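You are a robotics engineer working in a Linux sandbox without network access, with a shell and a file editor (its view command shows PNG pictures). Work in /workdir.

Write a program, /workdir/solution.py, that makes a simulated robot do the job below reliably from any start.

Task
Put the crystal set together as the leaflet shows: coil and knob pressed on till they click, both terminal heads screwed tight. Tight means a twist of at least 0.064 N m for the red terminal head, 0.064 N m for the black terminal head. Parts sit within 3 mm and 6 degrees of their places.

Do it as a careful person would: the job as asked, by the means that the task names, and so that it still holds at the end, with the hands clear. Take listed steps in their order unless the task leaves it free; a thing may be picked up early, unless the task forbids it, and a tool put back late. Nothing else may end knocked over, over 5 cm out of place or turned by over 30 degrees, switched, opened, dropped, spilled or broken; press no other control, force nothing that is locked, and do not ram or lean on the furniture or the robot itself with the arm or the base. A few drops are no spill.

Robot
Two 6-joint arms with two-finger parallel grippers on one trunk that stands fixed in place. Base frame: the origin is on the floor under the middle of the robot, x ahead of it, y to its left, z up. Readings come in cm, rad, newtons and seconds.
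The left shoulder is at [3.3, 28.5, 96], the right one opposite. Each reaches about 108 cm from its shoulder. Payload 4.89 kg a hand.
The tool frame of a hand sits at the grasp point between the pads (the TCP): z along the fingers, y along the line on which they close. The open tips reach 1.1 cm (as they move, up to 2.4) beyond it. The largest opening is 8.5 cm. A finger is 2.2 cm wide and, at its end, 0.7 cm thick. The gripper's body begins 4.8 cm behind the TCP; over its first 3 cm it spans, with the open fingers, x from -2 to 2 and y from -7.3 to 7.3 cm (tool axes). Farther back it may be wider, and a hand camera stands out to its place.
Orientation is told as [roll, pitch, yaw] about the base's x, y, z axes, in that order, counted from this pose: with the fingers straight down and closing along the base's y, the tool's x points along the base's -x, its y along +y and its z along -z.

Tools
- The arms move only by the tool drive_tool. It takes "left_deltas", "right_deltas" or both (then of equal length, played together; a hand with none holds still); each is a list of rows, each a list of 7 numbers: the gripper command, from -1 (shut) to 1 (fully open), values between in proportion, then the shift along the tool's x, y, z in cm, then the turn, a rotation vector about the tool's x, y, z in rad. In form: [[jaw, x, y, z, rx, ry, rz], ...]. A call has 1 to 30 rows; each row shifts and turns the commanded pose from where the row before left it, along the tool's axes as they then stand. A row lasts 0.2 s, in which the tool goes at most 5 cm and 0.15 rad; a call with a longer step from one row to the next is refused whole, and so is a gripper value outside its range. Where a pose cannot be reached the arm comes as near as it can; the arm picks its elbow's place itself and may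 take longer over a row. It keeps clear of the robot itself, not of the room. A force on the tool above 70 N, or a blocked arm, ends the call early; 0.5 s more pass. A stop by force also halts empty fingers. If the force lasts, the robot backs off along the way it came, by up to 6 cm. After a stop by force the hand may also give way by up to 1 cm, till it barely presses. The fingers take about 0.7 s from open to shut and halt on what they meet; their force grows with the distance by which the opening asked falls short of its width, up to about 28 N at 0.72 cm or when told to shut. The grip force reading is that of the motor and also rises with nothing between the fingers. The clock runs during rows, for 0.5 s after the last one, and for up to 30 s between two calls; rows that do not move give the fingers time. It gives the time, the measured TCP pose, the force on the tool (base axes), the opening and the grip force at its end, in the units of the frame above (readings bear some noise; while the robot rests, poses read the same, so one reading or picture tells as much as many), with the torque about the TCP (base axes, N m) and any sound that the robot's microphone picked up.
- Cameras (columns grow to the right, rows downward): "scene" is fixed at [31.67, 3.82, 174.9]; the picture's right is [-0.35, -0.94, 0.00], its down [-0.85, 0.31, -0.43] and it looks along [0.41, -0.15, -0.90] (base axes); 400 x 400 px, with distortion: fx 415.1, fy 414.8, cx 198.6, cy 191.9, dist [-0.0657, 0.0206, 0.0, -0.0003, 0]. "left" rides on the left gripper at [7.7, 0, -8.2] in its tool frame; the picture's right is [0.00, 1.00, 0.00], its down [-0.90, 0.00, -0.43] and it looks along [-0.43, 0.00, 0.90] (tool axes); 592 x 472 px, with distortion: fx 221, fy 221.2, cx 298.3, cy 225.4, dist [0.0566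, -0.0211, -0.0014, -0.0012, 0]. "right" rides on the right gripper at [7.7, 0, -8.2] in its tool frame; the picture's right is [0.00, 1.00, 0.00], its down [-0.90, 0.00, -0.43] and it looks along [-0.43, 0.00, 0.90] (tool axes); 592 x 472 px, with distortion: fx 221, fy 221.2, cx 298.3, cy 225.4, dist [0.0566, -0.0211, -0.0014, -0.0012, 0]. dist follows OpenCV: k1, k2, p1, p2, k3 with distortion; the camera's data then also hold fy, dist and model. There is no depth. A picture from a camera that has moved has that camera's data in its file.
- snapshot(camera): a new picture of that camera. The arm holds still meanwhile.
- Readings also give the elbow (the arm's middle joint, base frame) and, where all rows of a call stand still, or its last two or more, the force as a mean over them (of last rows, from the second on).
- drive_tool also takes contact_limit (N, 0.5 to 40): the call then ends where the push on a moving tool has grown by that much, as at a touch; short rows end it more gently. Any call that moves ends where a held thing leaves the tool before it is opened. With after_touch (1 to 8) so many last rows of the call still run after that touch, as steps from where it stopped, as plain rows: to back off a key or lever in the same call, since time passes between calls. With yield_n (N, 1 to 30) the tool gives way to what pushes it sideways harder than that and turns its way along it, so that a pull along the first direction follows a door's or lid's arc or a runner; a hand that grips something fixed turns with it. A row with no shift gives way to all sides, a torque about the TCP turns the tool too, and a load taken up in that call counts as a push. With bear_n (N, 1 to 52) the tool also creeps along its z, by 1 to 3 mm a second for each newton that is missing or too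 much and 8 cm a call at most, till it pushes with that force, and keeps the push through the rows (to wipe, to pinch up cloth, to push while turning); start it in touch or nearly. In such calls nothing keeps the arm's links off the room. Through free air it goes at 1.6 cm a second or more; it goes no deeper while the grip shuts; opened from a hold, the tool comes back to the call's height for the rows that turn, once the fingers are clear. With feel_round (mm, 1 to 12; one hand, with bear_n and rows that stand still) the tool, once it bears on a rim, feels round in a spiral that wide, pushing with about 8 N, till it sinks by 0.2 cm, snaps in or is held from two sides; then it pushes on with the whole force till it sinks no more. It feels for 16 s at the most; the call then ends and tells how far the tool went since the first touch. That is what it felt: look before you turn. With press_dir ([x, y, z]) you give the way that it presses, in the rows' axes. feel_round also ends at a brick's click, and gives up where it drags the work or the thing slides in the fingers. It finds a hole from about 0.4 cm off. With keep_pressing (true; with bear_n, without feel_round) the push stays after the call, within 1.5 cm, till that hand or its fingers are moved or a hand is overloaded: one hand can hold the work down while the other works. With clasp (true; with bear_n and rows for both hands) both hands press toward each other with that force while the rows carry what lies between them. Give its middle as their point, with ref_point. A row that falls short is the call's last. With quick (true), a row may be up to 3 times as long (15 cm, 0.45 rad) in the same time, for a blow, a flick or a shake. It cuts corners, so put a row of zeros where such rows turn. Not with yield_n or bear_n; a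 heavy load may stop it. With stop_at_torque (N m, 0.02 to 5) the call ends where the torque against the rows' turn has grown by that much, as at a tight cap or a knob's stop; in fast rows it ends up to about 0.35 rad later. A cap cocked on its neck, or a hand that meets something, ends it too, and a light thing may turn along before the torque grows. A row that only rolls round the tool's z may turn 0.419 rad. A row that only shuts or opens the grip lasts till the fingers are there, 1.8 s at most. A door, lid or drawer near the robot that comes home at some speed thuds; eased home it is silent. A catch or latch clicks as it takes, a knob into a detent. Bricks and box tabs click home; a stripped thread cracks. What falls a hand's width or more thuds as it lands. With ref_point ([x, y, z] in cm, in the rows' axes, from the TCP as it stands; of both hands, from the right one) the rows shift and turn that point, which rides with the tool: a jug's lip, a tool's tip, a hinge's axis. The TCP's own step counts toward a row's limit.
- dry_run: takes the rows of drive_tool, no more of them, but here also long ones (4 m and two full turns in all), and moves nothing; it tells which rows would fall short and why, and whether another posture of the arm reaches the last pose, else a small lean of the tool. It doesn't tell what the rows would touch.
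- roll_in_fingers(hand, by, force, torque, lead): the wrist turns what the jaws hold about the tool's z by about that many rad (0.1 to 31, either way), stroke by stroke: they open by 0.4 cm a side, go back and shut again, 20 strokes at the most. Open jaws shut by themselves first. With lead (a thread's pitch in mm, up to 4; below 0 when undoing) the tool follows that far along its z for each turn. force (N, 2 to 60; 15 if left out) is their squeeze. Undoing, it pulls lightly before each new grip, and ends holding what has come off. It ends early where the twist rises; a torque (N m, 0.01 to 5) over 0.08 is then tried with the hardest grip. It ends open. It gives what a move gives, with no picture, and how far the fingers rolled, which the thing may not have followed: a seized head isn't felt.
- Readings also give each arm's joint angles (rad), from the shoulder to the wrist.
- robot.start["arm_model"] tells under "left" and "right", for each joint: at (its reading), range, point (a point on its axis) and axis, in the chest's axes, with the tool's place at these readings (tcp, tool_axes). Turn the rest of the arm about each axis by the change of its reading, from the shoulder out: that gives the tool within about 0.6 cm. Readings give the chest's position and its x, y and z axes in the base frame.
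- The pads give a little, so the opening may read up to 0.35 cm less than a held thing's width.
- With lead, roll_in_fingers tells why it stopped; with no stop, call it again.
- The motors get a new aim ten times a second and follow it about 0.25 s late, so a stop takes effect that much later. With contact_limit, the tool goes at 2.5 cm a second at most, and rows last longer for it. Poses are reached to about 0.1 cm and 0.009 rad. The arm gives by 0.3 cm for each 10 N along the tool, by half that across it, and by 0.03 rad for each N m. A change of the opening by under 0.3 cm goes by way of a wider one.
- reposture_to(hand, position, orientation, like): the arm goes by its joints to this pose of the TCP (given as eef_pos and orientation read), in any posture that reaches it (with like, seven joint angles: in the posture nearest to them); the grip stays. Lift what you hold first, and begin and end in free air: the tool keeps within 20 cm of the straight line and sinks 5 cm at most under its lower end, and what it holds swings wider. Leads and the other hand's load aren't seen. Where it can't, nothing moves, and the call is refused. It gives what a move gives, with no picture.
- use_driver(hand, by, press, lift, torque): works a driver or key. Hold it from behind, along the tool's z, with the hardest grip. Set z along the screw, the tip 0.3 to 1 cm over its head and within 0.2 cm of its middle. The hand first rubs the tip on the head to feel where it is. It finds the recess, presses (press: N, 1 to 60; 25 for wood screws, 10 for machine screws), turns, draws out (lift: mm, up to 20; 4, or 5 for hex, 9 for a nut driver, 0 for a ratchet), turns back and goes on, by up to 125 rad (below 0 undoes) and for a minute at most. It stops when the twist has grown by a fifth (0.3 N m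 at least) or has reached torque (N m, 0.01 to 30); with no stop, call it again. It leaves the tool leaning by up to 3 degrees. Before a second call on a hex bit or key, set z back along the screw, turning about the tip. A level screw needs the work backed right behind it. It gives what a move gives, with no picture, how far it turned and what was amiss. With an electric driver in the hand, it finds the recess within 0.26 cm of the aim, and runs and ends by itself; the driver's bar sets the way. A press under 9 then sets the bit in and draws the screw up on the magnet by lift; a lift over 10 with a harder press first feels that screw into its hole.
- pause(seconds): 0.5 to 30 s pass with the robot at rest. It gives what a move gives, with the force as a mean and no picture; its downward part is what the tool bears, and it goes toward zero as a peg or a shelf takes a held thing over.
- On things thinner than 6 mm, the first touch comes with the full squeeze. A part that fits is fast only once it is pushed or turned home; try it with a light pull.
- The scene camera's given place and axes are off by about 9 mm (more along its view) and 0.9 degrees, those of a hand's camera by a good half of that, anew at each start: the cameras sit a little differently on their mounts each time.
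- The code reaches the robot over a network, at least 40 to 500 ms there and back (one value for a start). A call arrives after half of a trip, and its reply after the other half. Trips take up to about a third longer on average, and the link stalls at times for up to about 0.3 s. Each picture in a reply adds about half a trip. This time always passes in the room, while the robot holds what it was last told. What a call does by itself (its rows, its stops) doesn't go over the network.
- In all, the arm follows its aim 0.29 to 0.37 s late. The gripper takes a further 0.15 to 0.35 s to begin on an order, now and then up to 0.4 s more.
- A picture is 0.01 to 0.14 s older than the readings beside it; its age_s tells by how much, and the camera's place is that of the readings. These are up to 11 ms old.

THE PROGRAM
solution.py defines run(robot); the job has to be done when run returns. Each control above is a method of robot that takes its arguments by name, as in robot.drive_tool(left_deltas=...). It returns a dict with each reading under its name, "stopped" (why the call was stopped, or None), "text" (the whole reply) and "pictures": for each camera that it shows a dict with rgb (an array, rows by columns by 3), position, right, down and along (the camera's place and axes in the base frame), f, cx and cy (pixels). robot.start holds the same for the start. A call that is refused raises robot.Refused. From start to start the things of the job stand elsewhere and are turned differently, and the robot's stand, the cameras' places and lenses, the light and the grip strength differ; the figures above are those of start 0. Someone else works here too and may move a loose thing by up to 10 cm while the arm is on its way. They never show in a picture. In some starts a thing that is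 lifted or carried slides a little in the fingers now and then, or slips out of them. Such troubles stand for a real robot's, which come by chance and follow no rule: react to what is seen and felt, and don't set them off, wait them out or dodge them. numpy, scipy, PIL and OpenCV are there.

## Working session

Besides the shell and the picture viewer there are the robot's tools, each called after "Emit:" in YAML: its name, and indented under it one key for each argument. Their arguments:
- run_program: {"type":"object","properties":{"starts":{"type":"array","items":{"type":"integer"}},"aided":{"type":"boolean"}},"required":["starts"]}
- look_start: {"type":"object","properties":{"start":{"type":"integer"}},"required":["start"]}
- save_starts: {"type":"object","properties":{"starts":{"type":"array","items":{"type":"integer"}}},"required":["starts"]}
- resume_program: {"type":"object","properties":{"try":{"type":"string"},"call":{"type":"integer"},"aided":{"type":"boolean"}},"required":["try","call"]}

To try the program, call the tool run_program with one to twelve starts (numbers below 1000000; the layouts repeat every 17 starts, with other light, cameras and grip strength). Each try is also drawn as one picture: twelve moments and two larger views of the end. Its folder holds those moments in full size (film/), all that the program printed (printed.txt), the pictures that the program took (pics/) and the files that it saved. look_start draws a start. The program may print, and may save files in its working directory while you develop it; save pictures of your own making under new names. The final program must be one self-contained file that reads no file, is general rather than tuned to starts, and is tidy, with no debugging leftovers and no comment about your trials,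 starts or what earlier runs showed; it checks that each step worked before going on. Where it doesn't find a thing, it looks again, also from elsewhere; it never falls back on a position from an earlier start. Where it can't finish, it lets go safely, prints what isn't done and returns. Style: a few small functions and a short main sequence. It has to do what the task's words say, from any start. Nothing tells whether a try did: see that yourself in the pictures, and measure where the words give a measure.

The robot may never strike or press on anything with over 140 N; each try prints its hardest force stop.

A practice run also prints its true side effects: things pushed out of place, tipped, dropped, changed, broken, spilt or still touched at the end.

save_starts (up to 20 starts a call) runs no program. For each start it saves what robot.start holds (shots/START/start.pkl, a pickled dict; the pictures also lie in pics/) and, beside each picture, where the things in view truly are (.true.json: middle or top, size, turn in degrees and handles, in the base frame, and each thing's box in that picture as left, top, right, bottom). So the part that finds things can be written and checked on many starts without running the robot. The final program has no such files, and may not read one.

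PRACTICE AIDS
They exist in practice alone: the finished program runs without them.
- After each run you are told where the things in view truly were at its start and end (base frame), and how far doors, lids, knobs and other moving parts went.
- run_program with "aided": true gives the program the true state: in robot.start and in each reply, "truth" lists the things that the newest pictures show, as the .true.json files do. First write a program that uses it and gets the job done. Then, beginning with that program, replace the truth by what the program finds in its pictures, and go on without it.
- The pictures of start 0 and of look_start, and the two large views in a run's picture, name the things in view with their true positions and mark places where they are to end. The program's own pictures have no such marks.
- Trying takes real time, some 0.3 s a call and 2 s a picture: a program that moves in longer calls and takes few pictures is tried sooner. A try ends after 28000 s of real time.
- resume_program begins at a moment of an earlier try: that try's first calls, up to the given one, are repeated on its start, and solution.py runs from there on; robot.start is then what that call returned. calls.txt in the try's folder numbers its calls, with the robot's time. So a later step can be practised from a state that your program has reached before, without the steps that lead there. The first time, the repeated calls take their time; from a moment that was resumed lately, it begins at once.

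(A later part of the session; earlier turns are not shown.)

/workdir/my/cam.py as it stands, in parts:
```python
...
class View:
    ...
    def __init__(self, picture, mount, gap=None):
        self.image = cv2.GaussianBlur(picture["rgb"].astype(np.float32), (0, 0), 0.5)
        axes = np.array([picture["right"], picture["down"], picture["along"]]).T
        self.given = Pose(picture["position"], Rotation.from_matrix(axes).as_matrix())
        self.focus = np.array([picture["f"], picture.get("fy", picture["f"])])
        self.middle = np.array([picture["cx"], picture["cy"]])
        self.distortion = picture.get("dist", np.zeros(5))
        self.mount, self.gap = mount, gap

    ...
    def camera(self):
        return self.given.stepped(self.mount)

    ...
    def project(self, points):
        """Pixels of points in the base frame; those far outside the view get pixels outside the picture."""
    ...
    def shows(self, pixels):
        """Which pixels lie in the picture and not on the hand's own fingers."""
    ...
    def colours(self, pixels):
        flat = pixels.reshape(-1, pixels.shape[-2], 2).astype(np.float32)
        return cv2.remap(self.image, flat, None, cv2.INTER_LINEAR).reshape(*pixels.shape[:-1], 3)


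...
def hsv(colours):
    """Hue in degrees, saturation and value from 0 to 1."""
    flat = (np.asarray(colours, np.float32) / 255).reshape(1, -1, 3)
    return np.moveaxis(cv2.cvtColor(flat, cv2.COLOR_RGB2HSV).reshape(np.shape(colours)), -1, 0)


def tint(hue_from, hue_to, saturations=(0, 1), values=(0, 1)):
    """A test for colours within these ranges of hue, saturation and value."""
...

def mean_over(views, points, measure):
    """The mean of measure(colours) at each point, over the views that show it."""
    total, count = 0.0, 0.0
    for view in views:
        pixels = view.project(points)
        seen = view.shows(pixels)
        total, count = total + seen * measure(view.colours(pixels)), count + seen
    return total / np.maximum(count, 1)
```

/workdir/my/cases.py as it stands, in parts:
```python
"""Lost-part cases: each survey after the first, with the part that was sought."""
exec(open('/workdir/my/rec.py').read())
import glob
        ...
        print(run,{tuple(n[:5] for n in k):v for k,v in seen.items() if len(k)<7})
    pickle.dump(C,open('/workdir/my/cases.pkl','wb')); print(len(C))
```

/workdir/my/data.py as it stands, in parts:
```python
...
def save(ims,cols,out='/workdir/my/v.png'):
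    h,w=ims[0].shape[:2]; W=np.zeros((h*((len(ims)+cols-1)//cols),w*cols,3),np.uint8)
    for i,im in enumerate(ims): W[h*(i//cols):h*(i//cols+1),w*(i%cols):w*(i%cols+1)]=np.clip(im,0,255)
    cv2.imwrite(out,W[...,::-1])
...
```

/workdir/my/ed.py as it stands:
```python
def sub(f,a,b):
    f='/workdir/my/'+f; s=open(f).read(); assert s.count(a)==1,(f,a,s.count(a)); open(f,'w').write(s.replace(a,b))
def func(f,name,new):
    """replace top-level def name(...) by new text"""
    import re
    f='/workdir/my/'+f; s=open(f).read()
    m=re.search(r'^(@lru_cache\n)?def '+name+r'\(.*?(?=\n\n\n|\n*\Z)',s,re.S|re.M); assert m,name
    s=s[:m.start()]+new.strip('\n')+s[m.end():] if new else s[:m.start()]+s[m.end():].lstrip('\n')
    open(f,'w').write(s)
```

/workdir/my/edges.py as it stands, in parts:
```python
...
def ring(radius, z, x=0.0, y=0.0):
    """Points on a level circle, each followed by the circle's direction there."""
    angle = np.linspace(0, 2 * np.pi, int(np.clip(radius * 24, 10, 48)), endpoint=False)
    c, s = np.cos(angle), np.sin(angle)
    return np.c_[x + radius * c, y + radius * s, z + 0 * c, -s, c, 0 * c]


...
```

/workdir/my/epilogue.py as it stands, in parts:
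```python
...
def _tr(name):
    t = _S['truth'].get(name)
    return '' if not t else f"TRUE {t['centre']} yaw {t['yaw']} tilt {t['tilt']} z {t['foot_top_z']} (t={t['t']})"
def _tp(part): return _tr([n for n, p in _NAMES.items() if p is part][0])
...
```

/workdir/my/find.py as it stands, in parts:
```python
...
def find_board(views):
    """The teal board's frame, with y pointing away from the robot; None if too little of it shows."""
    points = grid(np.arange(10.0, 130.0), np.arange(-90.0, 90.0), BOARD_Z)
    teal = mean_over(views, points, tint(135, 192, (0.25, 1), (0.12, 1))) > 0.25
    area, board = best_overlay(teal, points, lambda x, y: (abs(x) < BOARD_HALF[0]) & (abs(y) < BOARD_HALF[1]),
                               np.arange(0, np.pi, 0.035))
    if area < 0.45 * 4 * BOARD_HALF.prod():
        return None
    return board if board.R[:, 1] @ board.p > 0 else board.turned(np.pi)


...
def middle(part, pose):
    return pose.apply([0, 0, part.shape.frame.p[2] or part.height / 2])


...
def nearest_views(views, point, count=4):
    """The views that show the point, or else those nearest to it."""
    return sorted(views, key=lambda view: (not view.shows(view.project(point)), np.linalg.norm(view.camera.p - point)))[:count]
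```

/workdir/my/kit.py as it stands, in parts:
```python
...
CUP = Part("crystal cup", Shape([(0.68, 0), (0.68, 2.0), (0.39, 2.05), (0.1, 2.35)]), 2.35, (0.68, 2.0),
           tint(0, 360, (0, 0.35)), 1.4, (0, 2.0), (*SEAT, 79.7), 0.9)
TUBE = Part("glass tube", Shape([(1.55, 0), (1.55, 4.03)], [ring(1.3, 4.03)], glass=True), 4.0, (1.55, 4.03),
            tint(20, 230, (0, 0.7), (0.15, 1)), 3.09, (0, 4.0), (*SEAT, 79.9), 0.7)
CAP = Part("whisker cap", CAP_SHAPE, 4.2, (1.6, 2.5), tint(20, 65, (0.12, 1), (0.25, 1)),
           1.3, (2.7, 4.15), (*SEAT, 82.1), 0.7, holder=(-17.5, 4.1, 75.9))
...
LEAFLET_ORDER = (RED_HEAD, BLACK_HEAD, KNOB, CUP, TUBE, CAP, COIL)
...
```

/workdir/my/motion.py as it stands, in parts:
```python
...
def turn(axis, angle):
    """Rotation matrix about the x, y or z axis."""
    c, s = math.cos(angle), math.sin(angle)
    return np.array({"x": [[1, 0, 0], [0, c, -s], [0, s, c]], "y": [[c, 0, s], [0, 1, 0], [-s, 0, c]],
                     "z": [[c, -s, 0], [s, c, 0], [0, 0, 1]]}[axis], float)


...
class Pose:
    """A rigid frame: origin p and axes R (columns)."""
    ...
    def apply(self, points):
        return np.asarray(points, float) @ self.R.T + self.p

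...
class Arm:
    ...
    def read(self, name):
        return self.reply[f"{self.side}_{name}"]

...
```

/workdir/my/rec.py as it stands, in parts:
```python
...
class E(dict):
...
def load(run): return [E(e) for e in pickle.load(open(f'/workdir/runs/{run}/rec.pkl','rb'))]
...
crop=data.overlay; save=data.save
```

```bash
cd /workdir && cat > /tmp/v.py <<'EOF'
exec(open('/workdir/my/rec.py').read())
C=pickle.load(open('/workdir/my/cases.pkl','rb')); ims=[]
for c in C:
    if c['run'].startswith('020') and c['n']==1 and 0<len(c['lost'])<7:
        name=c['lost'][-1]; t=c['T'][name]
        if t['tilt']<3 and t['centre'][2]<79: continue
        R=[E(e) for e in pickle.load(open(f"/workdir/my/cases/{c['run']}_{c['i']}.pkl",'rb'))][:9]
        vs=nearest_views([e['view'] for e in R],np.array(t['centre']),2)
        for v in vs:
            im=crop(v,np.zeros((1,3)),np.array(t['centre']),110,200); cv2.putText(im,c['run'][-2:]+' '+name[:6]+f" {t['tilt']}",(3,14),0,.5,(255,255,0),1); ims.append(im)
print(len(ims)); save(ims,8)
EOF
python3 /tmp/v.py
```

```text
34
```

View /workdir/my/v.png

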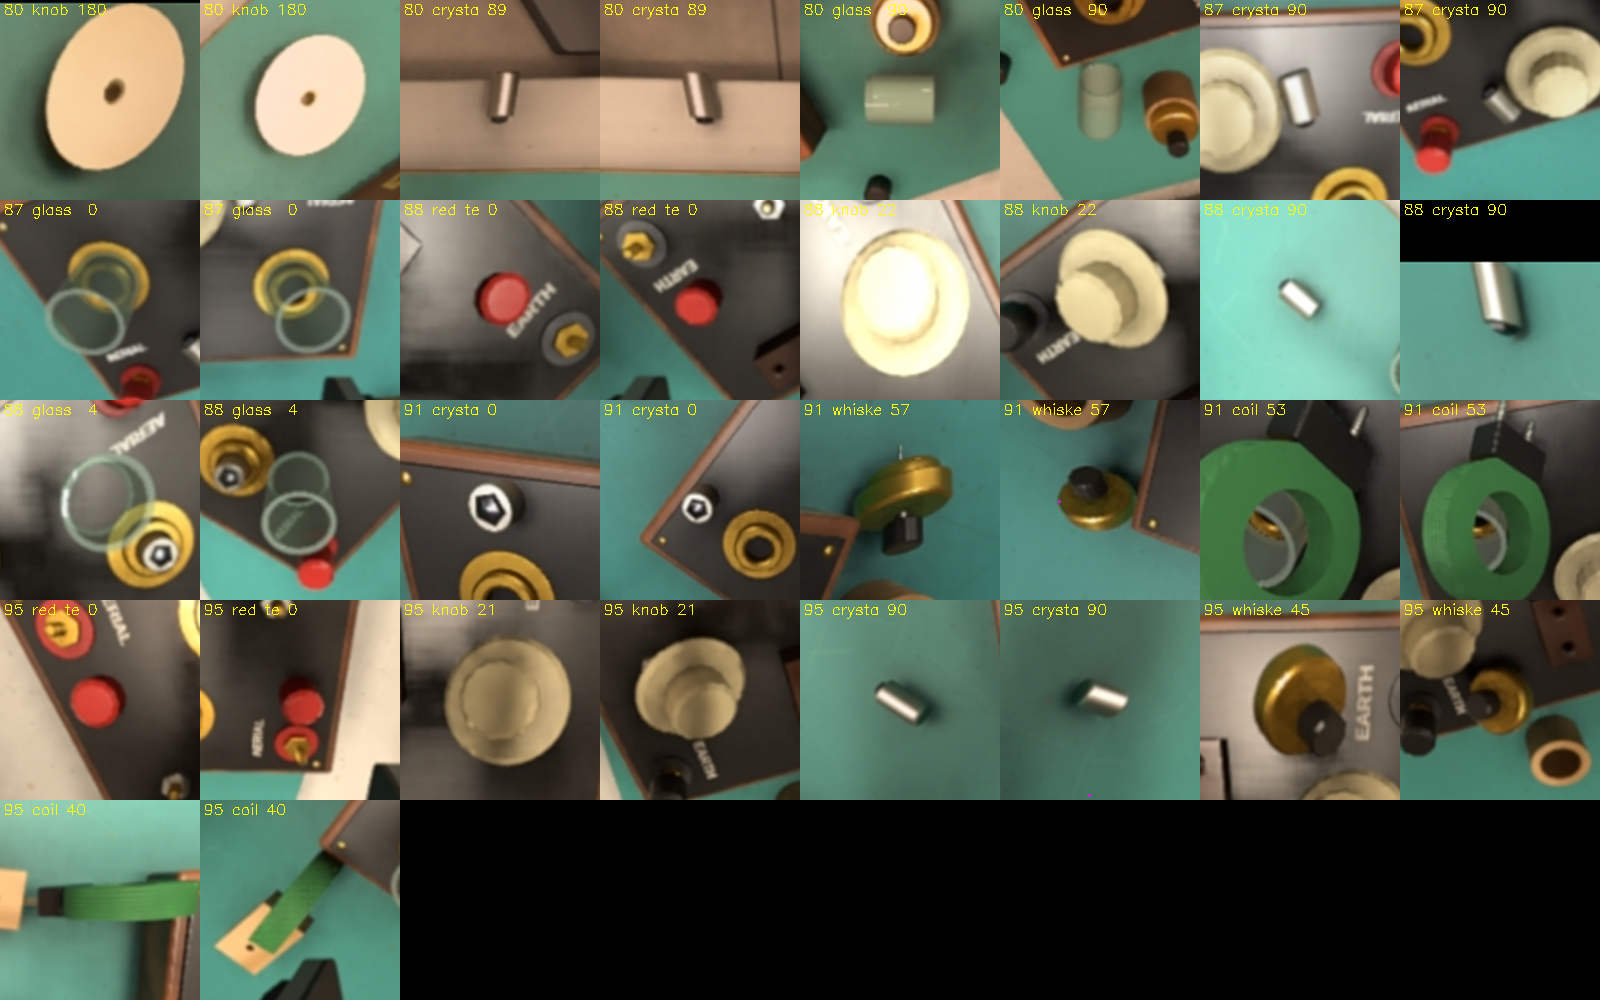

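```bash
cd /workdir && cat > /tmp/ed7.py <<'EOF'
exec(open('/workdir/my/ed.py').read())
sub('cam.py','''        self.image = cv2.GaussianBlur(picture["rgb"].astype(np.float32), (0, 0), 0.5)''',
'''        self.image = balanced(cv2.GaussianBlur(picture["rgb"].astype(np.float32), (0, 0), 0.5))''')
sub('cam.py','''def mean_over(''','''TEAL, BOARD_COLOUR = tint(135, 192, (0.25, 1), (0.12, 1)), np.array([88, 160, 146], np.float32)


def balanced(image):
    """Takes out the cast of the light and the camera, going by the teal board if enough of it shows."""
    board = image[TEAL(image)]
    return (image * BOARD_COLOUR / np.median(board, 0)).clip(0, 255) if board.size > 0.03 * image.size else image


def mean_over(''')
sub('find.py','tint(135, 192, (0.25, 1), (0.12, 1))) > 0.25','TEAL) > 0.25')
EOF
python3 /tmp/ed7.py; cat > my/t12.py <<'EOF'
exec(open('/workdir/my/rec.py').read())
import glob,collections
H=collections.defaultdict(list); W=collections.defaultdict(list)
for run in sorted(glob.glob('/workdir/runs/01[789]*')+glob.glob('/workdir/runs/020*')):
    if not os.path.exists(run+'/rec.pkl'): continue
    R=load(run.split('/')[-1]); n=collections.Counter()
    for e in R:
        if not ('examine' in e['where'] or 'confirm' in e['where'] or 'pick' in e['where']) or e['held']: continue
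        T=e['T']; v=None
        for p in LEAFLET_ORDER:
            t=T.get(p.name)
            if not t or t['tilt']>2 or n[p]>25: continue
            pose=Pose([*t['centre'][:2],t['foot_top_z'][0]],turn('z',math.radians(t['yaw'])))
            if p in(CUP,TUBE) and CAP.name in T and T[CAP.name]['centre'][2]>83: continue
            if p is CUP and TUBE.name in T and T[TUBE.name]['centre'][2]>81: continue
            v=v or e['view']
            m=middle(p,pose); px=v.project(m)
            if np.linalg.norm(px-[298,250])>90 or np.linalg.norm(v.camera.p-m)>23: continue
            r,h=p.rim; pts=(pose@p.shape.frame).apply(ring(.75*r,.9*h)[:,:3]); px=v.project(pts); ok=v.shows(px)
            if ok.mean()<.9: continue
            n[p]+=1; c=v.colours(px); H[p].append(np.median(hsv(c),axis=1)); W[p].append((p.colour(c).mean(),run[-2:],round(e['t']),H[p][-1].round(2).tolist()))
for p in LEAFLET_ORDER:
    h=np.array(H[p]); h[:,0]=(h[:,0]+60)%360-60
    print(p.name,len(h),'pct 1,10,50,90,99'); print(np.percentile(h,[1,10,50,90,99],axis=0).T.round(2))
    print([(round(a,2),b,c,[round(x,2) for x in d]) for a,b,c,d in sorted(W[p])[:5]])
EOF
python3 my/t12.py
```

```text
red terminal head 324 pct 1,10,50,90,99
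[[3.49 3.83 4.35 5.05 6.44]
 [0.57 0.64 0.72 0.76 0.78]
 [0.36 0.48 0.66 0.81 0.95]]
[(np.float64(0.75), '64', 169, [6.56, 0.57, 0.36]), (np.float64(1.0), '51', 69, [3.94, 0.6, 0.66]), (np.float64(1.0), '51', 72, [3.76, 0.73, 0.7]), (np.float64(1.0), '51', 76, [4.57, 0.78, 0.36]), (np.float64(1.0), '51', 95, [3.79, 0.76, 0.63])]
black terminal head 308 pct 1,10,50,90,99
[[2.7460e+01 3.3450e+01 5.6940e+01 1.2215e+02 1.2978e+02]
 [7.0000e-02 9.0000e-02 1.4000e-01 2.6000e-01 5.3000e-01]
 [9.0000e-02 1.4000e-01 1.9000e-01 3.1000e-01 4.0000e-01]]
[(np.float64(0.0), '53', 213, [129.05, 0.53, 0.33]), (np.float64(0.0), '53', 289, [129.73, 0.54, 0.33]), (np.float64(0.0), '53', 424, [129.78, 0.54, 0.33]), (np.float64(0.0), '53', 493, [122.65, 0.46, 0.36]), (np.float64(0.0), '53', 520, [126.29, 0.5, 0.3])]
knob 175 pct 1,10,50,90,99
[[ 36.51  39.61  46.59  73.29 124.19]
 [  0.18   0.24   0.31   0.36   0.54]
 [  0.33   0.54   0.71   0.91   0.98]]
[(np.float64(0.0), '51', 772, [117.18, 0.44, 0.29]), (np.float64(0.0), '62', 529, [100.04, 0.19, 0.96]), (np.float64(0.0), '62', 613, [108.58, 0.18, 0.98]), (np.float64(0.0), '62', 697, [99.13, 0.19, 0.98]), (np.float64(0.0), '62', 865, [106.84, 0.18, 0.98])]
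crystal cup 155 pct 1,10,50,90,99
[[2.7360e+01 3.3690e+01 4.9390e+01 1.0286e+02 1.6387e+02]
 [2.0000e-02 7.0000e-02 1.2000e-01 2.0000e-01 2.5000e-01]
 [2.7000e-01 3.6000e-01 6.0000e-01 7.8000e-01 8.9000e-01]]
[(np.float64(0.83), '55', 778, [53.03, 0.18, 0.27]), (np.float64(0.83), '80', 2025, [37.66, 0.18, 0.37]), (np.float64(0.92), '73', 828, [40.77, 0.24, 0.38]), (np.float64(0.92), '80', 2018, [49.57, 0.11, 0.52]), (np.float64(0.92), 't5', 756, [38.63, 0.2, 0.43])]
glass tube 170 pct 1,10,50,90,99
[[5.8040e+01 7.0470e+01 1.2424e+02 1.4483e+02 1.4945e+02]
 [1.4000e-01 1.6000e-01 2.0000e-01 2.9000e-01 4.3000e-01]
 [2.8000e-01 3.2000e-01 3.9000e-01 5.2000e-01 5.9000e-01]]
[(np.float64(0.93), '51', 519, [67.3, 0.16, 0.32]), (np.float64(0.93), '91', 2933, [117.02, 0.45, 0.27]), (np.float64(0.96), '55', 867, [72.94, 0.17, 0.35]), (np.float64(0.96), '57', 549, [75.5, 0.16, 0.32]), (np.float64(0.96), '70', 596, [60.66, 0.23, 0.28])]
whisker cap 137 pct 1,10,50,90,99
[[36.63 38.82 43.18 48.56 55.64]
 [ 0.38  0.55  0.66  0.73  0.76]
 [ 0.4   0.46  0.69  0.88  0.98]]
[(np.float64(0.46), '95', 2333, [54.86, 0.37, 0.95]), (np.float64(0.5), '65', 906, [55.32, 0.52, 0.7]), (np.float64(0.5), '65', 916, [63.54, 0.34, 0.71]), (np.float64(0.54), '75', 794, [53.74, 0.42, 0.85]), (np.float64(0.61), '70', 638, [46.51, 0.55, 0.77])]
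coil 155 pct 1,10,50,90,99
[[115.41 118.69 123.21 127.39 129.54]
 [  0.44   0.46   0.49   0.53   0.54]
 [  0.22   0.25   0.33   0.42   0.52]]
[(np.float64(0.67), '68', 680, [122.0, 0.45, 0.27]), (np.float64(0.81), '66', 730, [109.88, 0.48, 0.19]), (np.float64(0.83), '79', 671, [122.16, 0.48, 0.26]), (np.float64(0.88), '57', 604, [117.99, 0.41, 0.28]), (np.float64(0.88), '64', 853, [116.87, 0.46, 0.24])]
```

```bash
cd /workdir/my; ls; cat build.sh; wc -l motion.py cam.py edges.py kit.py find.py room.py plan.py cell.py job.py; cat motion.py cam.py edges.py
```

```text
ba0.py
ba1.py
build.sh
cal.pkl
cal8.npy
cal8b.npy
cam.py
cases
cases.pkl
cases.py
cell.py
data.py
dev.py
e1.py
e2.py
e3.py
e4.py
e5.py
e6.py
e7.py
e8.py
ed.py
edges.py
epilogue.py
find.py
fl
job.py
kit.py
leaf.png
lg
lib0.py
m1.py
mock.py
mont.py
motion.py
plan.py
reach.py
rec.py
room.py
scenes.png
stress.py
t10.py
t11.py
t12.py
t2.py
t3.py
t4.py
t5.py
t6.py
t7.py
t8.py
t9.py
t_plan.py
t_survey.py
truth.py
v.png
v2.png
vis0.py
#!/bin/sh
cd /workdir/my
cat motion.py cam.py edges.py kit.py find.py room.py plan.py cell.py job.py > ../solution.py
[ -n "$1" ] && cat epilogue.py >> ../solution.py
[ "$1" = stress ] && cat stress.py >> ../solution.py
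python3 -m py_compile ../solution.py; rm -rf ../__pycache__; wc -l ../solution.py
  208 motion.py
  103 cam.py
  122 edges.py
   53 kit.py
  167 find.py
   96 room.py
  125 plan.py
  229 cell.py
  280 job.py
 1383 total
"""Puts the crystal set together in the leaflet's order. Lengths are in cm, angles in rad."""
import copy
import math
import re
from collections import namedtuple
from contextlib import suppress
from dataclasses import dataclass
from functools import lru_cache
from itertools import product
from operator import itemgetter

import cv2
import numpy as np
from scipy import ndimage
from scipy.spatial.transform import Rotation

UP = np.array([0.0, 0.0, 1.0])
FINGERS_DOWN = np.diag([-1.0, 1.0, -1.0])


class Trouble(Exception):
    """A step did not work out."""


# ---------------------------------------------------------------- poses

def turn(axis, angle):
    """Rotation matrix about the x, y or z axis."""
    c, s = math.cos(angle), math.sin(angle)
    return np.array({"x": [[1, 0, 0], [0, c, -s], [0, s, c]], "y": [[c, 0, s], [0, 1, 0], [-s, 0, c]],
                     "z": [[c, -s, 0], [s, c, 0], [0, 0, 1]]}[axis], float)


def spin(vector):
    return Rotation.from_rotvec(vector).as_matrix()


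def unit(v):
    return v / np.maximum(np.linalg.norm(v, axis=-1, keepdims=True), 1e-9)


def wrap(angle):
    return (angle + np.pi) % (2 * np.pi) - np.pi


def tool_axes(yaw, lean=0.0, roll=0.0):
    """Tool orientation; a positive lean points the fingers along the yaw and lowers the camera."""
    return turn("z", yaw) @ turn("y", -lean) @ turn("x", roll) @ FINGERS_DOWN


def tool_angles(R):
    """Yaw, lean and roll of a tool orientation."""
    M = R @ FINGERS_DOWN
    return np.array([math.atan2(M[1, 0], M[0, 0]), math.asin(np.clip(M[2, 0], -1, 1)), math.atan2(M[2, 1], M[2, 2])])


class Pose:
    """A rigid frame: origin p and axes R (columns)."""

    def __init__(self, p, R=np.eye(3)):
        self.p, self.R = np.array(p, float), R

    def __matmul__(self, other):
        return Pose(self.p + self.R @ other.p, self.R @ other.R)

    def inverse(self):
        return Pose(-self.R.T @ self.p, self.R.T)

    def apply(self, points):
        return np.asarray(points, float) @ self.R.T + self.p

    def shifted(self, by):
        return Pose(self.p + by, self.R)

    def turned(self, angle):
        """The pose turned about its own z axis."""
        return Pose(self.p, self.R @ turn("z", angle))

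    def step_to(self, other):
        """Shift and rotation vector to another pose, in this pose's axes."""
        return np.r_[self.R.T @ (other.p - self.p), Rotation.from_matrix(self.R.T @ other.R).as_rotvec()]

    def stepped(self, step):
        return self @ Pose(step[:3], spin(step[3:]))

    @property
    def tilt(self):
        return math.acos(np.clip(self.R[2, 2], -1, 1))

    @property
    def yaw(self):
        return math.atan2(self.R[1, 0], self.R[0, 0])


# ---------------------------------------------------------------- the arms

SHOULDER = {"left": np.array([6.0, 42.0, 96.0]), "right": np.array([6.0, -42.0, 96.0])}
ARM_OFFSET = {"left": 13.4, "right": -13.4}
TOOL_LENGTH, WRIST_LINK, LONGEST_ARM, SHORTEST_ARM, WRIST_RANGE = 24.2, 10.0, 81.0, 24.0, 2.9
FULL_GAP = 8.5


Posture = namedtuple("Posture", "length wrist_angle sideways housings")


def posture(side, tool):
    """How the arm stands for a tool pose: stretch, angle of the last joint, sideways lean and the wrist's housings."""
    x, y, z = tool.R.T
    wrist = tool.p - TOOL_LENGTH * z - SHOULDER[side]
    heading = math.atan2(wrist[1], wrist[0]) + math.asin(ARM_OFFSET[side] / max(math.hypot(*wrist[:2]), 14.0))
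    normal = np.array([-math.sin(heading), math.cos(heading), 0.0])
    link = np.array([-z[2] * normal[1], z[2] * normal[0], z[0] * normal[1] - z[1] * normal[0]])
    link /= math.sqrt(link @ link) + 1e-9
    arm = wrist + ARM_OFFSET[side] * normal - WRIST_LINK * link
    housings = SHOULDER[side] + np.array([wrist, wrist - WRIST_LINK * link, arm])
    return Posture(math.sqrt(arm @ arm), math.atan2(-link @ y, -link @ x), abs(z @ normal), housings)


def reaches(side, tool):
    arm = posture(side, tool)
    return SHORTEST_ARM < arm.length < LONGEST_ARM and abs(arm.wrist_angle) < WRIST_RANGE and arm.sideways < 0.85


def within_reach(side, tool):
    """The same pose, drawn toward the shoulder or away from it as far as the arm's length asks."""
    inward = unit((SHOULDER[side] - tool.p) * [1, 1, 0])
    for _ in range(4):
        length = posture(side, tool).length
        excess = length - np.clip(length, SHORTEST_ARM, LONGEST_ARM)
        if abs(excess) < 0.1:
            break
        tool = tool.shifted(inward * excess)
    return tool


def line(start, end, step=4.5):
    """Evenly spaced poses that lead straight from start to end."""
    move = start.step_to(end)
    count = max(1, math.ceil(np.linalg.norm(move[:3]) / step), math.ceil(np.linalg.norm(move[3:]) / 0.14))
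    return [start.stepped(move * (i + 1) / count) for i in range(count)]


def sweep(side, start, end, step=4.0):
    """Like line, but the wrist turns the way round that its joint allows and all stays within reach."""
    first = tool_angles(start.R)
    change = tool_angles(end.R) - first
    wrist_turn = posture(side, end).wrist_angle - posture(side, start).wrist_angle
    change[0] = wrist_turn + wrap(change[0] - wrist_turn)
    count = max(1, math.ceil(np.linalg.norm(end.p - start.p) / step), math.ceil(np.linalg.norm(change) / 0.13))
    shares = np.arange(1, count + 1) / count
    poses = [within_reach(side, Pose(start.p + (end.p - start.p) * s, tool_axes(*(first + change * s)))) for s in shares]
    return [pose for a, b in zip([start] + poses, poses) for pose in line(a, b, step + 0.5)]


class Arm:
    """One arm with its gripper. It keeps track of the commanded pose, from which all rows count."""

    def __init__(self, robot, side):
        self.robot, self.side, self.reply = robot, side, robot.start
        self.aim, self.gap_asked, self.agreeing, self.clicks = self.tool, FULL_GAP, 1, 0

    def read(self, name):
        return self.reply[f"{self.side}_{name}"]

    @property
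    def tool(self):
        roll, pitch, yaw = self.read("orientation")
        return Pose(self.read("eef_pos"), tool_axes(yaw, -pitch, roll))

    @property
    def gap(self):
        return self.read("finger_gap")

    def drive(self, poses, gap=None, touching=False, **options):
        """Plays one row for each pose. Returns whether the robot stopped early."""
        self.gap_asked = self.gap_asked if gap is None else gap
        jaw = float(np.clip(2 * self.gap_asked / FULL_GAP - 1, -1, 1))
        steps = [a.step_to(b) for a, b in zip([self.aim] + poses, poses)]
        rows = [[jaw] + [round(float(v), 5) + 0.0 for v in step] for step in steps]
        for first in range(0, len(rows), 30):
            self.reply = self.robot.drive_tool(**{f"{self.side}_deltas": rows[first:first + 30]}, **options)
            self.clicks += len(re.findall("snap|click", " ".join(re.findall("heard:.*", self.reply["text"]))))
            if self.reply["stopped"]:
                break
        self.aim = poses[-1]
        if self.reply["stopped"] or "bear_n" in options:
            self.aim, self.agreeing = self.tool, 0
        elif not touching:
            miss = self.aim.step_to(self.tool)
            self.agreeing = 1 if np.linalg.norm(miss[:3]) > 0.15 else min(self.agreeing + 1, 3)
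            self.aim = self.tool if np.linalg.norm(miss[3:]) > 0.015 else self.aim.stepped(miss * [1, 1, 1, 0, 0, 0] / self.agreeing)
        return bool(self.reply["stopped"])

    def go(self, goal, step=4.5, still=0, **options):
        return self.drive(line(self.aim, goal, step) + [goal] * still, **options)

    def set_gap(self, gap):
        self.drive([self.aim], gap=gap, touching=True)

    def rise(self, height):
        self.go(within_reach(self.side, self.aim.shifted(UP * height)), step=1.0)

    def press(self, force, poses, **options):
        self.drive(poses, bear_n=force, press_dir=(self.aim.R.T @ -UP).tolist(), **options)

    def twist(self, point):
        """The torque on the hand about the vertical through a point, in N m."""
        return self.read("wrist_torque")[2] + np.cross(self.tool.p - point, self.read("force"))[2] / 100


# ---------------------------------------------------------------- pictures

HAND_CAMERA = Pose([7.7, 0.0, -8.2], turn("y", -0.444) @ turn("z", np.pi / 2))


def tip_length(gap):
    """How far the finger tips reach beyond the TCP."""
    return math.sqrt(5.7 ** 2 - (gap / 2 - 0.6) ** 2) - 3.27


class View:
    """A picture with its camera. All views of a camera share one correction of how it is mounted."""

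    def __init__(self, picture, mount, gap=None):
        self.image = balanced(cv2.GaussianBlur(picture["rgb"].astype(np.float32), (0, 0), 0.5))
        axes = np.array([picture["right"], picture["down"], picture["along"]]).T
        self.given = Pose(picture["position"], Rotation.from_matrix(axes).as_matrix())
        self.focus = np.array([picture["f"], picture.get("fy", picture["f"])])
        self.middle = np.array([picture["cx"], picture["cy"]])
        self.distortion = picture.get("dist", np.zeros(5))
        self.mount, self.gap = mount, gap

    @property
    def camera(self):
        return self.given.stepped(self.mount)

    @property
    def tool(self):
        return self.given @ HAND_CAMERA.inverse()

    def within(self, frame):
        """The same view, for points that are told in another frame."""
        view = copy.copy(self)
        view.given = frame.inverse() @ self.given
        return view

    def project(self, points):
        """Pixels of points in the base frame; those far outside the view get pixels outside the picture."""
        q = self.camera.inverse().apply(points)
        x, y = np.moveaxis(np.clip(q[..., :2] / np.maximum(q[..., 2:], 1e-3), -1.5, 1.5), -1, 0)
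        k1, k2, p1, p2, k3 = self.distortion
        r2 = x * x + y * y
        gain = np.where(q[..., 2] > 0, 1 + r2 * (k1 + r2 * (k2 + r2 * k3)), 1e3)
        bent = [x * gain + 2 * p1 * x * y + p2 * (r2 + 2 * x * x), y * gain + p1 * (r2 + 2 * y * y) + 2 * p2 * x * y]
        return np.stack(bent, -1) * self.focus + self.middle

    def shows(self, pixels):
        """Which pixels lie in the picture and not on the hand's own fingers."""
        column, row = pixels[..., 0], pixels[..., 1]
        height, width = self.image.shape[:2]
        inside = (column > 2) & (column < width - 3) & (row > 2) & (row < height - 3)
        if self.gap is None:
            return inside
        tip, half = tip_length(self.gap), self.gap / 2
        corners = [[1.1, -half, tip], [1.1, half, tip], [-1.1, -half, tip], [-1.1, half, tip]]
        near_left, near_right, far_left, far_right = self.project(self.tool.apply(corners))
        between = (column > far_left[0] + 3) & (column < far_right[0] - 3) & (row < 390)
        return inside & (between | (row < min(near_left[1], near_right[1]) - 4))

    def colours(self, pixels):
        flat = pixels.reshape(-1, pixels.shape[-2], 2).astype(np.float32)
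        return cv2.remap(self.image, flat, None, cv2.INTER_LINEAR).reshape(*pixels.shape[:-1], 3)


def grid(xs, ys, z):
    x, y = np.meshgrid(xs, ys)
    return np.stack([x, y, np.full_like(x, z, float)], -1)


def hsv(colours):
    """Hue in degrees, saturation and value from 0 to 1."""
    flat = (np.asarray(colours, np.float32) / 255).reshape(1, -1, 3)
    return np.moveaxis(cv2.cvtColor(flat, cv2.COLOR_RGB2HSV).reshape(np.shape(colours)), -1, 0)


def tint(hue_from, hue_to, saturations=(0, 1), values=(0, 1)):
    """A test for colours within these ranges of hue, saturation and value."""
    def test(colours):
        hue, saturation, value = hsv(colours)
        return (((hue - hue_from) % 360 <= hue_to - hue_from) & (saturation >= saturations[0])
                & (saturation <= saturations[1]) & (value >= values[0]) & (value <= values[1]))
    return test


TEAL, BOARD_COLOUR = tint(135, 192, (0.25, 1), (0.12, 1)), np.array([88, 160, 146], np.float32)


def balanced(image):
    """Takes out the cast of the light and the camera, going by the teal board if enough of it shows."""
    board = image[TEAL(image)]
    return (image * BOARD_COLOUR / np.median(board, 0)).clip(0, 255) if board.size > 0.03 * image.size else image


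def mean_over(views, points, measure):
    """The mean of measure(colours) at each point, over the views that show it."""
    total, count = 0.0, 0.0
    for view in views:
        pixels = view.project(points)
        seen = view.shows(pixels)
        total, count = total + seen * measure(view.colours(pixels)), count + seen
    return total / np.maximum(count, 1)


# ---------------------------------------------------------------- fitting shapes to pictures

def ring(radius, z, x=0.0, y=0.0):
    """Points on a level circle, each followed by the circle's direction there."""
    angle = np.linspace(0, 2 * np.pi, int(np.clip(radius * 24, 10, 48)), endpoint=False)
    c, s = np.cos(angle), np.sin(angle)
    return np.c_[x + radius * c, y + radius * s, z + 0 * c, -s, c, 0 * c]


def segment(start, end):
    start, end = np.array(start, float), np.array(end, float)
    count = int(np.clip(np.linalg.norm(end - start) * 4, 1, 24))
    shares = 0.04 + 0.92 * (np.arange(count)[:, None] + 0.5) / count
    return np.c_[start + shares * (end - start), np.tile(unit(end - start), (count, 1))]


def rectangle(half_x, half_y, z, x=0.0, y=0.0):
    corners = [(x + i * half_x, y + j * half_y, z) for i, j in ((-1, -1), (1, -1), (1, 1), (-1, 1))]
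    return np.vstack([segment(a, b) for a, b in zip(corners, corners[1:] + corners[:1])])


class Shape:
    """A solid of revolution, given as (radius, height) corners of its side, and further edges on it."""

    def __init__(self, side=(), marks=(), glass=False, frame=Pose([0, 0, 0])):
        self.side, self.glass, self.frame = np.reshape(side, (-1, 2)), glass, frame
        rims = [ring(radius, z) for radius, z in self.side if radius > 0.2]
        self.sharp = np.vstack(rims + list(marks))

    def placed(self, pose):
        shape = copy.copy(self)
        shape.frame = pose @ self.frame
        return shape

    def hides(self, points, eye):
        """Which points have the solid between them and the eye."""
        if self.glass or not len(self.side):
            return np.zeros(len(points), bool)
        points, eye = self.frame.inverse().apply(points), self.frame.inverse().apply(eye)
        rays = points[:, None] + unit(eye - points)[:, None] * np.geomspace(0.12, 12, 28)[:, None]
        radius = np.interp(rays[..., 2], self.side[:, 1], self.side[:, 0], left=0, right=0)
        return (np.hypot(rays[..., 0], rays[..., 1]) < radius - 0.004).any(1)

    def edges(self, eye):
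        """The edges and outlines that show from the eye."""
        edges = [self.sharp]
        x, y, _ = self.frame.inverse().apply(eye)
        for (r0, z0), (r1, z1) in zip(self.side, self.side[1:]):
            if r0 == r1 and 0.2 < r0 < 0.5 * math.hypot(x, y):
                for angle in math.atan2(y, x) + np.array([-1, 1]) * math.acos(r0 / math.hypot(x, y)):
                    spot = r0 * math.cos(angle), r0 * math.sin(angle)
                    edges.append(segment((*spot, z0), (*spot, z1)))
        edges = np.vstack(edges)
        points, directions = self.frame.apply(edges[:, :3]), edges[:, 3:] @ self.frame.R.T
        seen = ~self.hides(points, eye)
        return points[seen], directions[seen]


def match_edges(view, shape, pose, window, cover=()):
    """Looks across each visible edge of the shape for the likeliest edge in the picture, up to window pixels away."""
    eye = view.camera.p
    points, directions = shape.edges(pose.inverse().apply(eye))
    points, directions = pose.apply(points), directions @ pose.R.T
    seen = view.shows(view.project(points))
    for other, place in cover:
        seen &= ~other.hides(place.inverse().apply(points), place.inverse().apply(eye))
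    points, directions = points[seen], directions[seen]
    if not len(points):
        return points, points, np.zeros(0), np.zeros(0)
    pixels, ahead, *nudged = view.project(points + 0.01 * np.array([0 * points, directions, *(0 * points + np.eye(3)[:, None])]))
    along = unit(ahead - pixels)
    across = along[:, ::-1] * [1, -1]
    steps = np.arange(-window - 1, window + 1.01, 0.5)
    samples = pixels[:, None] + steps[:, None] * across[:, None]
    before, after = view.colours(samples - 0.6 * along[:, None]), view.colours(samples + 0.6 * along[:, None])
    profile = np.log(before + after + 60)
    slope = np.linalg.norm(profile[:, 2:] - profile[:, :-2], axis=2)
    sideways = np.linalg.norm(np.log((after + 30) / (before + 30)), axis=2)[:, 2:-2] / 1.2
    left, here, right = slope[:, :-2], slope[:, 1:-1], slope[:, 2:]
    strengths = (here - sideways).clip(0) * (here >= left) * (here >= right)
    offsets = steps[2:-2] + 0.25 * (left - right) / np.minimum(left - 2 * here + right, -1e-6)
    best = np.arange(len(points)), np.argmax(np.sqrt(strengths) * np.exp(-(steps[2:-2] / window) ** 2), 1)
    gradients = 100 * ((np.array(nudged) - pixels) * across).sum(2).T
    return points, gradients, offsets[best].clip(-window, window), strengths[best]


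def fit(shape, pose, views, freedom, windows, cover=(), mount_freedom=0.0):
    """Moves the pose until the shape's edges lie on those in the views.

    freedom tells how far it may be expected to shift along and turn about x, y and z of the base frame,
    mount_freedom the same for the mount of the one camera that took the views.
    """
    scale = np.r_[freedom, mount_freedom * np.array([1, 1, 1, 0.02, 0.02, 0.02])]
    moved = np.zeros(12)
    for window in windows:
        rows, misses, weights = [], [], []
        for view in views:
            points, gradients, offsets, strengths = match_edges(view, shape, pose, window, cover)
            camera = view.camera
            rows.append(np.c_[gradients, np.cross(points - pose.p, gradients),
                              -gradients @ view.given.R, -np.cross(points - camera.p, gradients) @ camera.R] * scale)
            misses.append(offsets)
            weights.append(strengths ** 2 / (strengths ** 2 + 0.04 ** 2))
        rows, misses, weights = np.vstack(rows), np.concatenate(misses), np.concatenate(weights)
        step = np.zeros(12)
        for _ in range(4):
            trust = weights / (1 + ((misses - rows @ step) / (0.25 * window)) ** 2) / window ** 2
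            step = np.linalg.solve(rows.T * trust @ rows + np.eye(12), rows.T @ (trust * misses) - moved)
        moved += step
        step *= scale
        pose = Pose(pose.p + step[:3], spin(step[3:6]) @ pose.R)
        views[0].mount += step[6:]
    return pose


def support(shape, pose, views, cover=()):
    """How well the views bear out the shape's edges, from 0 to 1."""
    _, _, offsets, strengths = map(np.concatenate, zip(*(match_edges(view, shape, pose, 1.5, cover) for view in views)))
    borne = strengths ** 2 / (strengths ** 2 + 0.03 ** 2) * np.exp(-(offsets / 0.9) ** 2)
    return borne.sum() / max(len(borne), 25)
```

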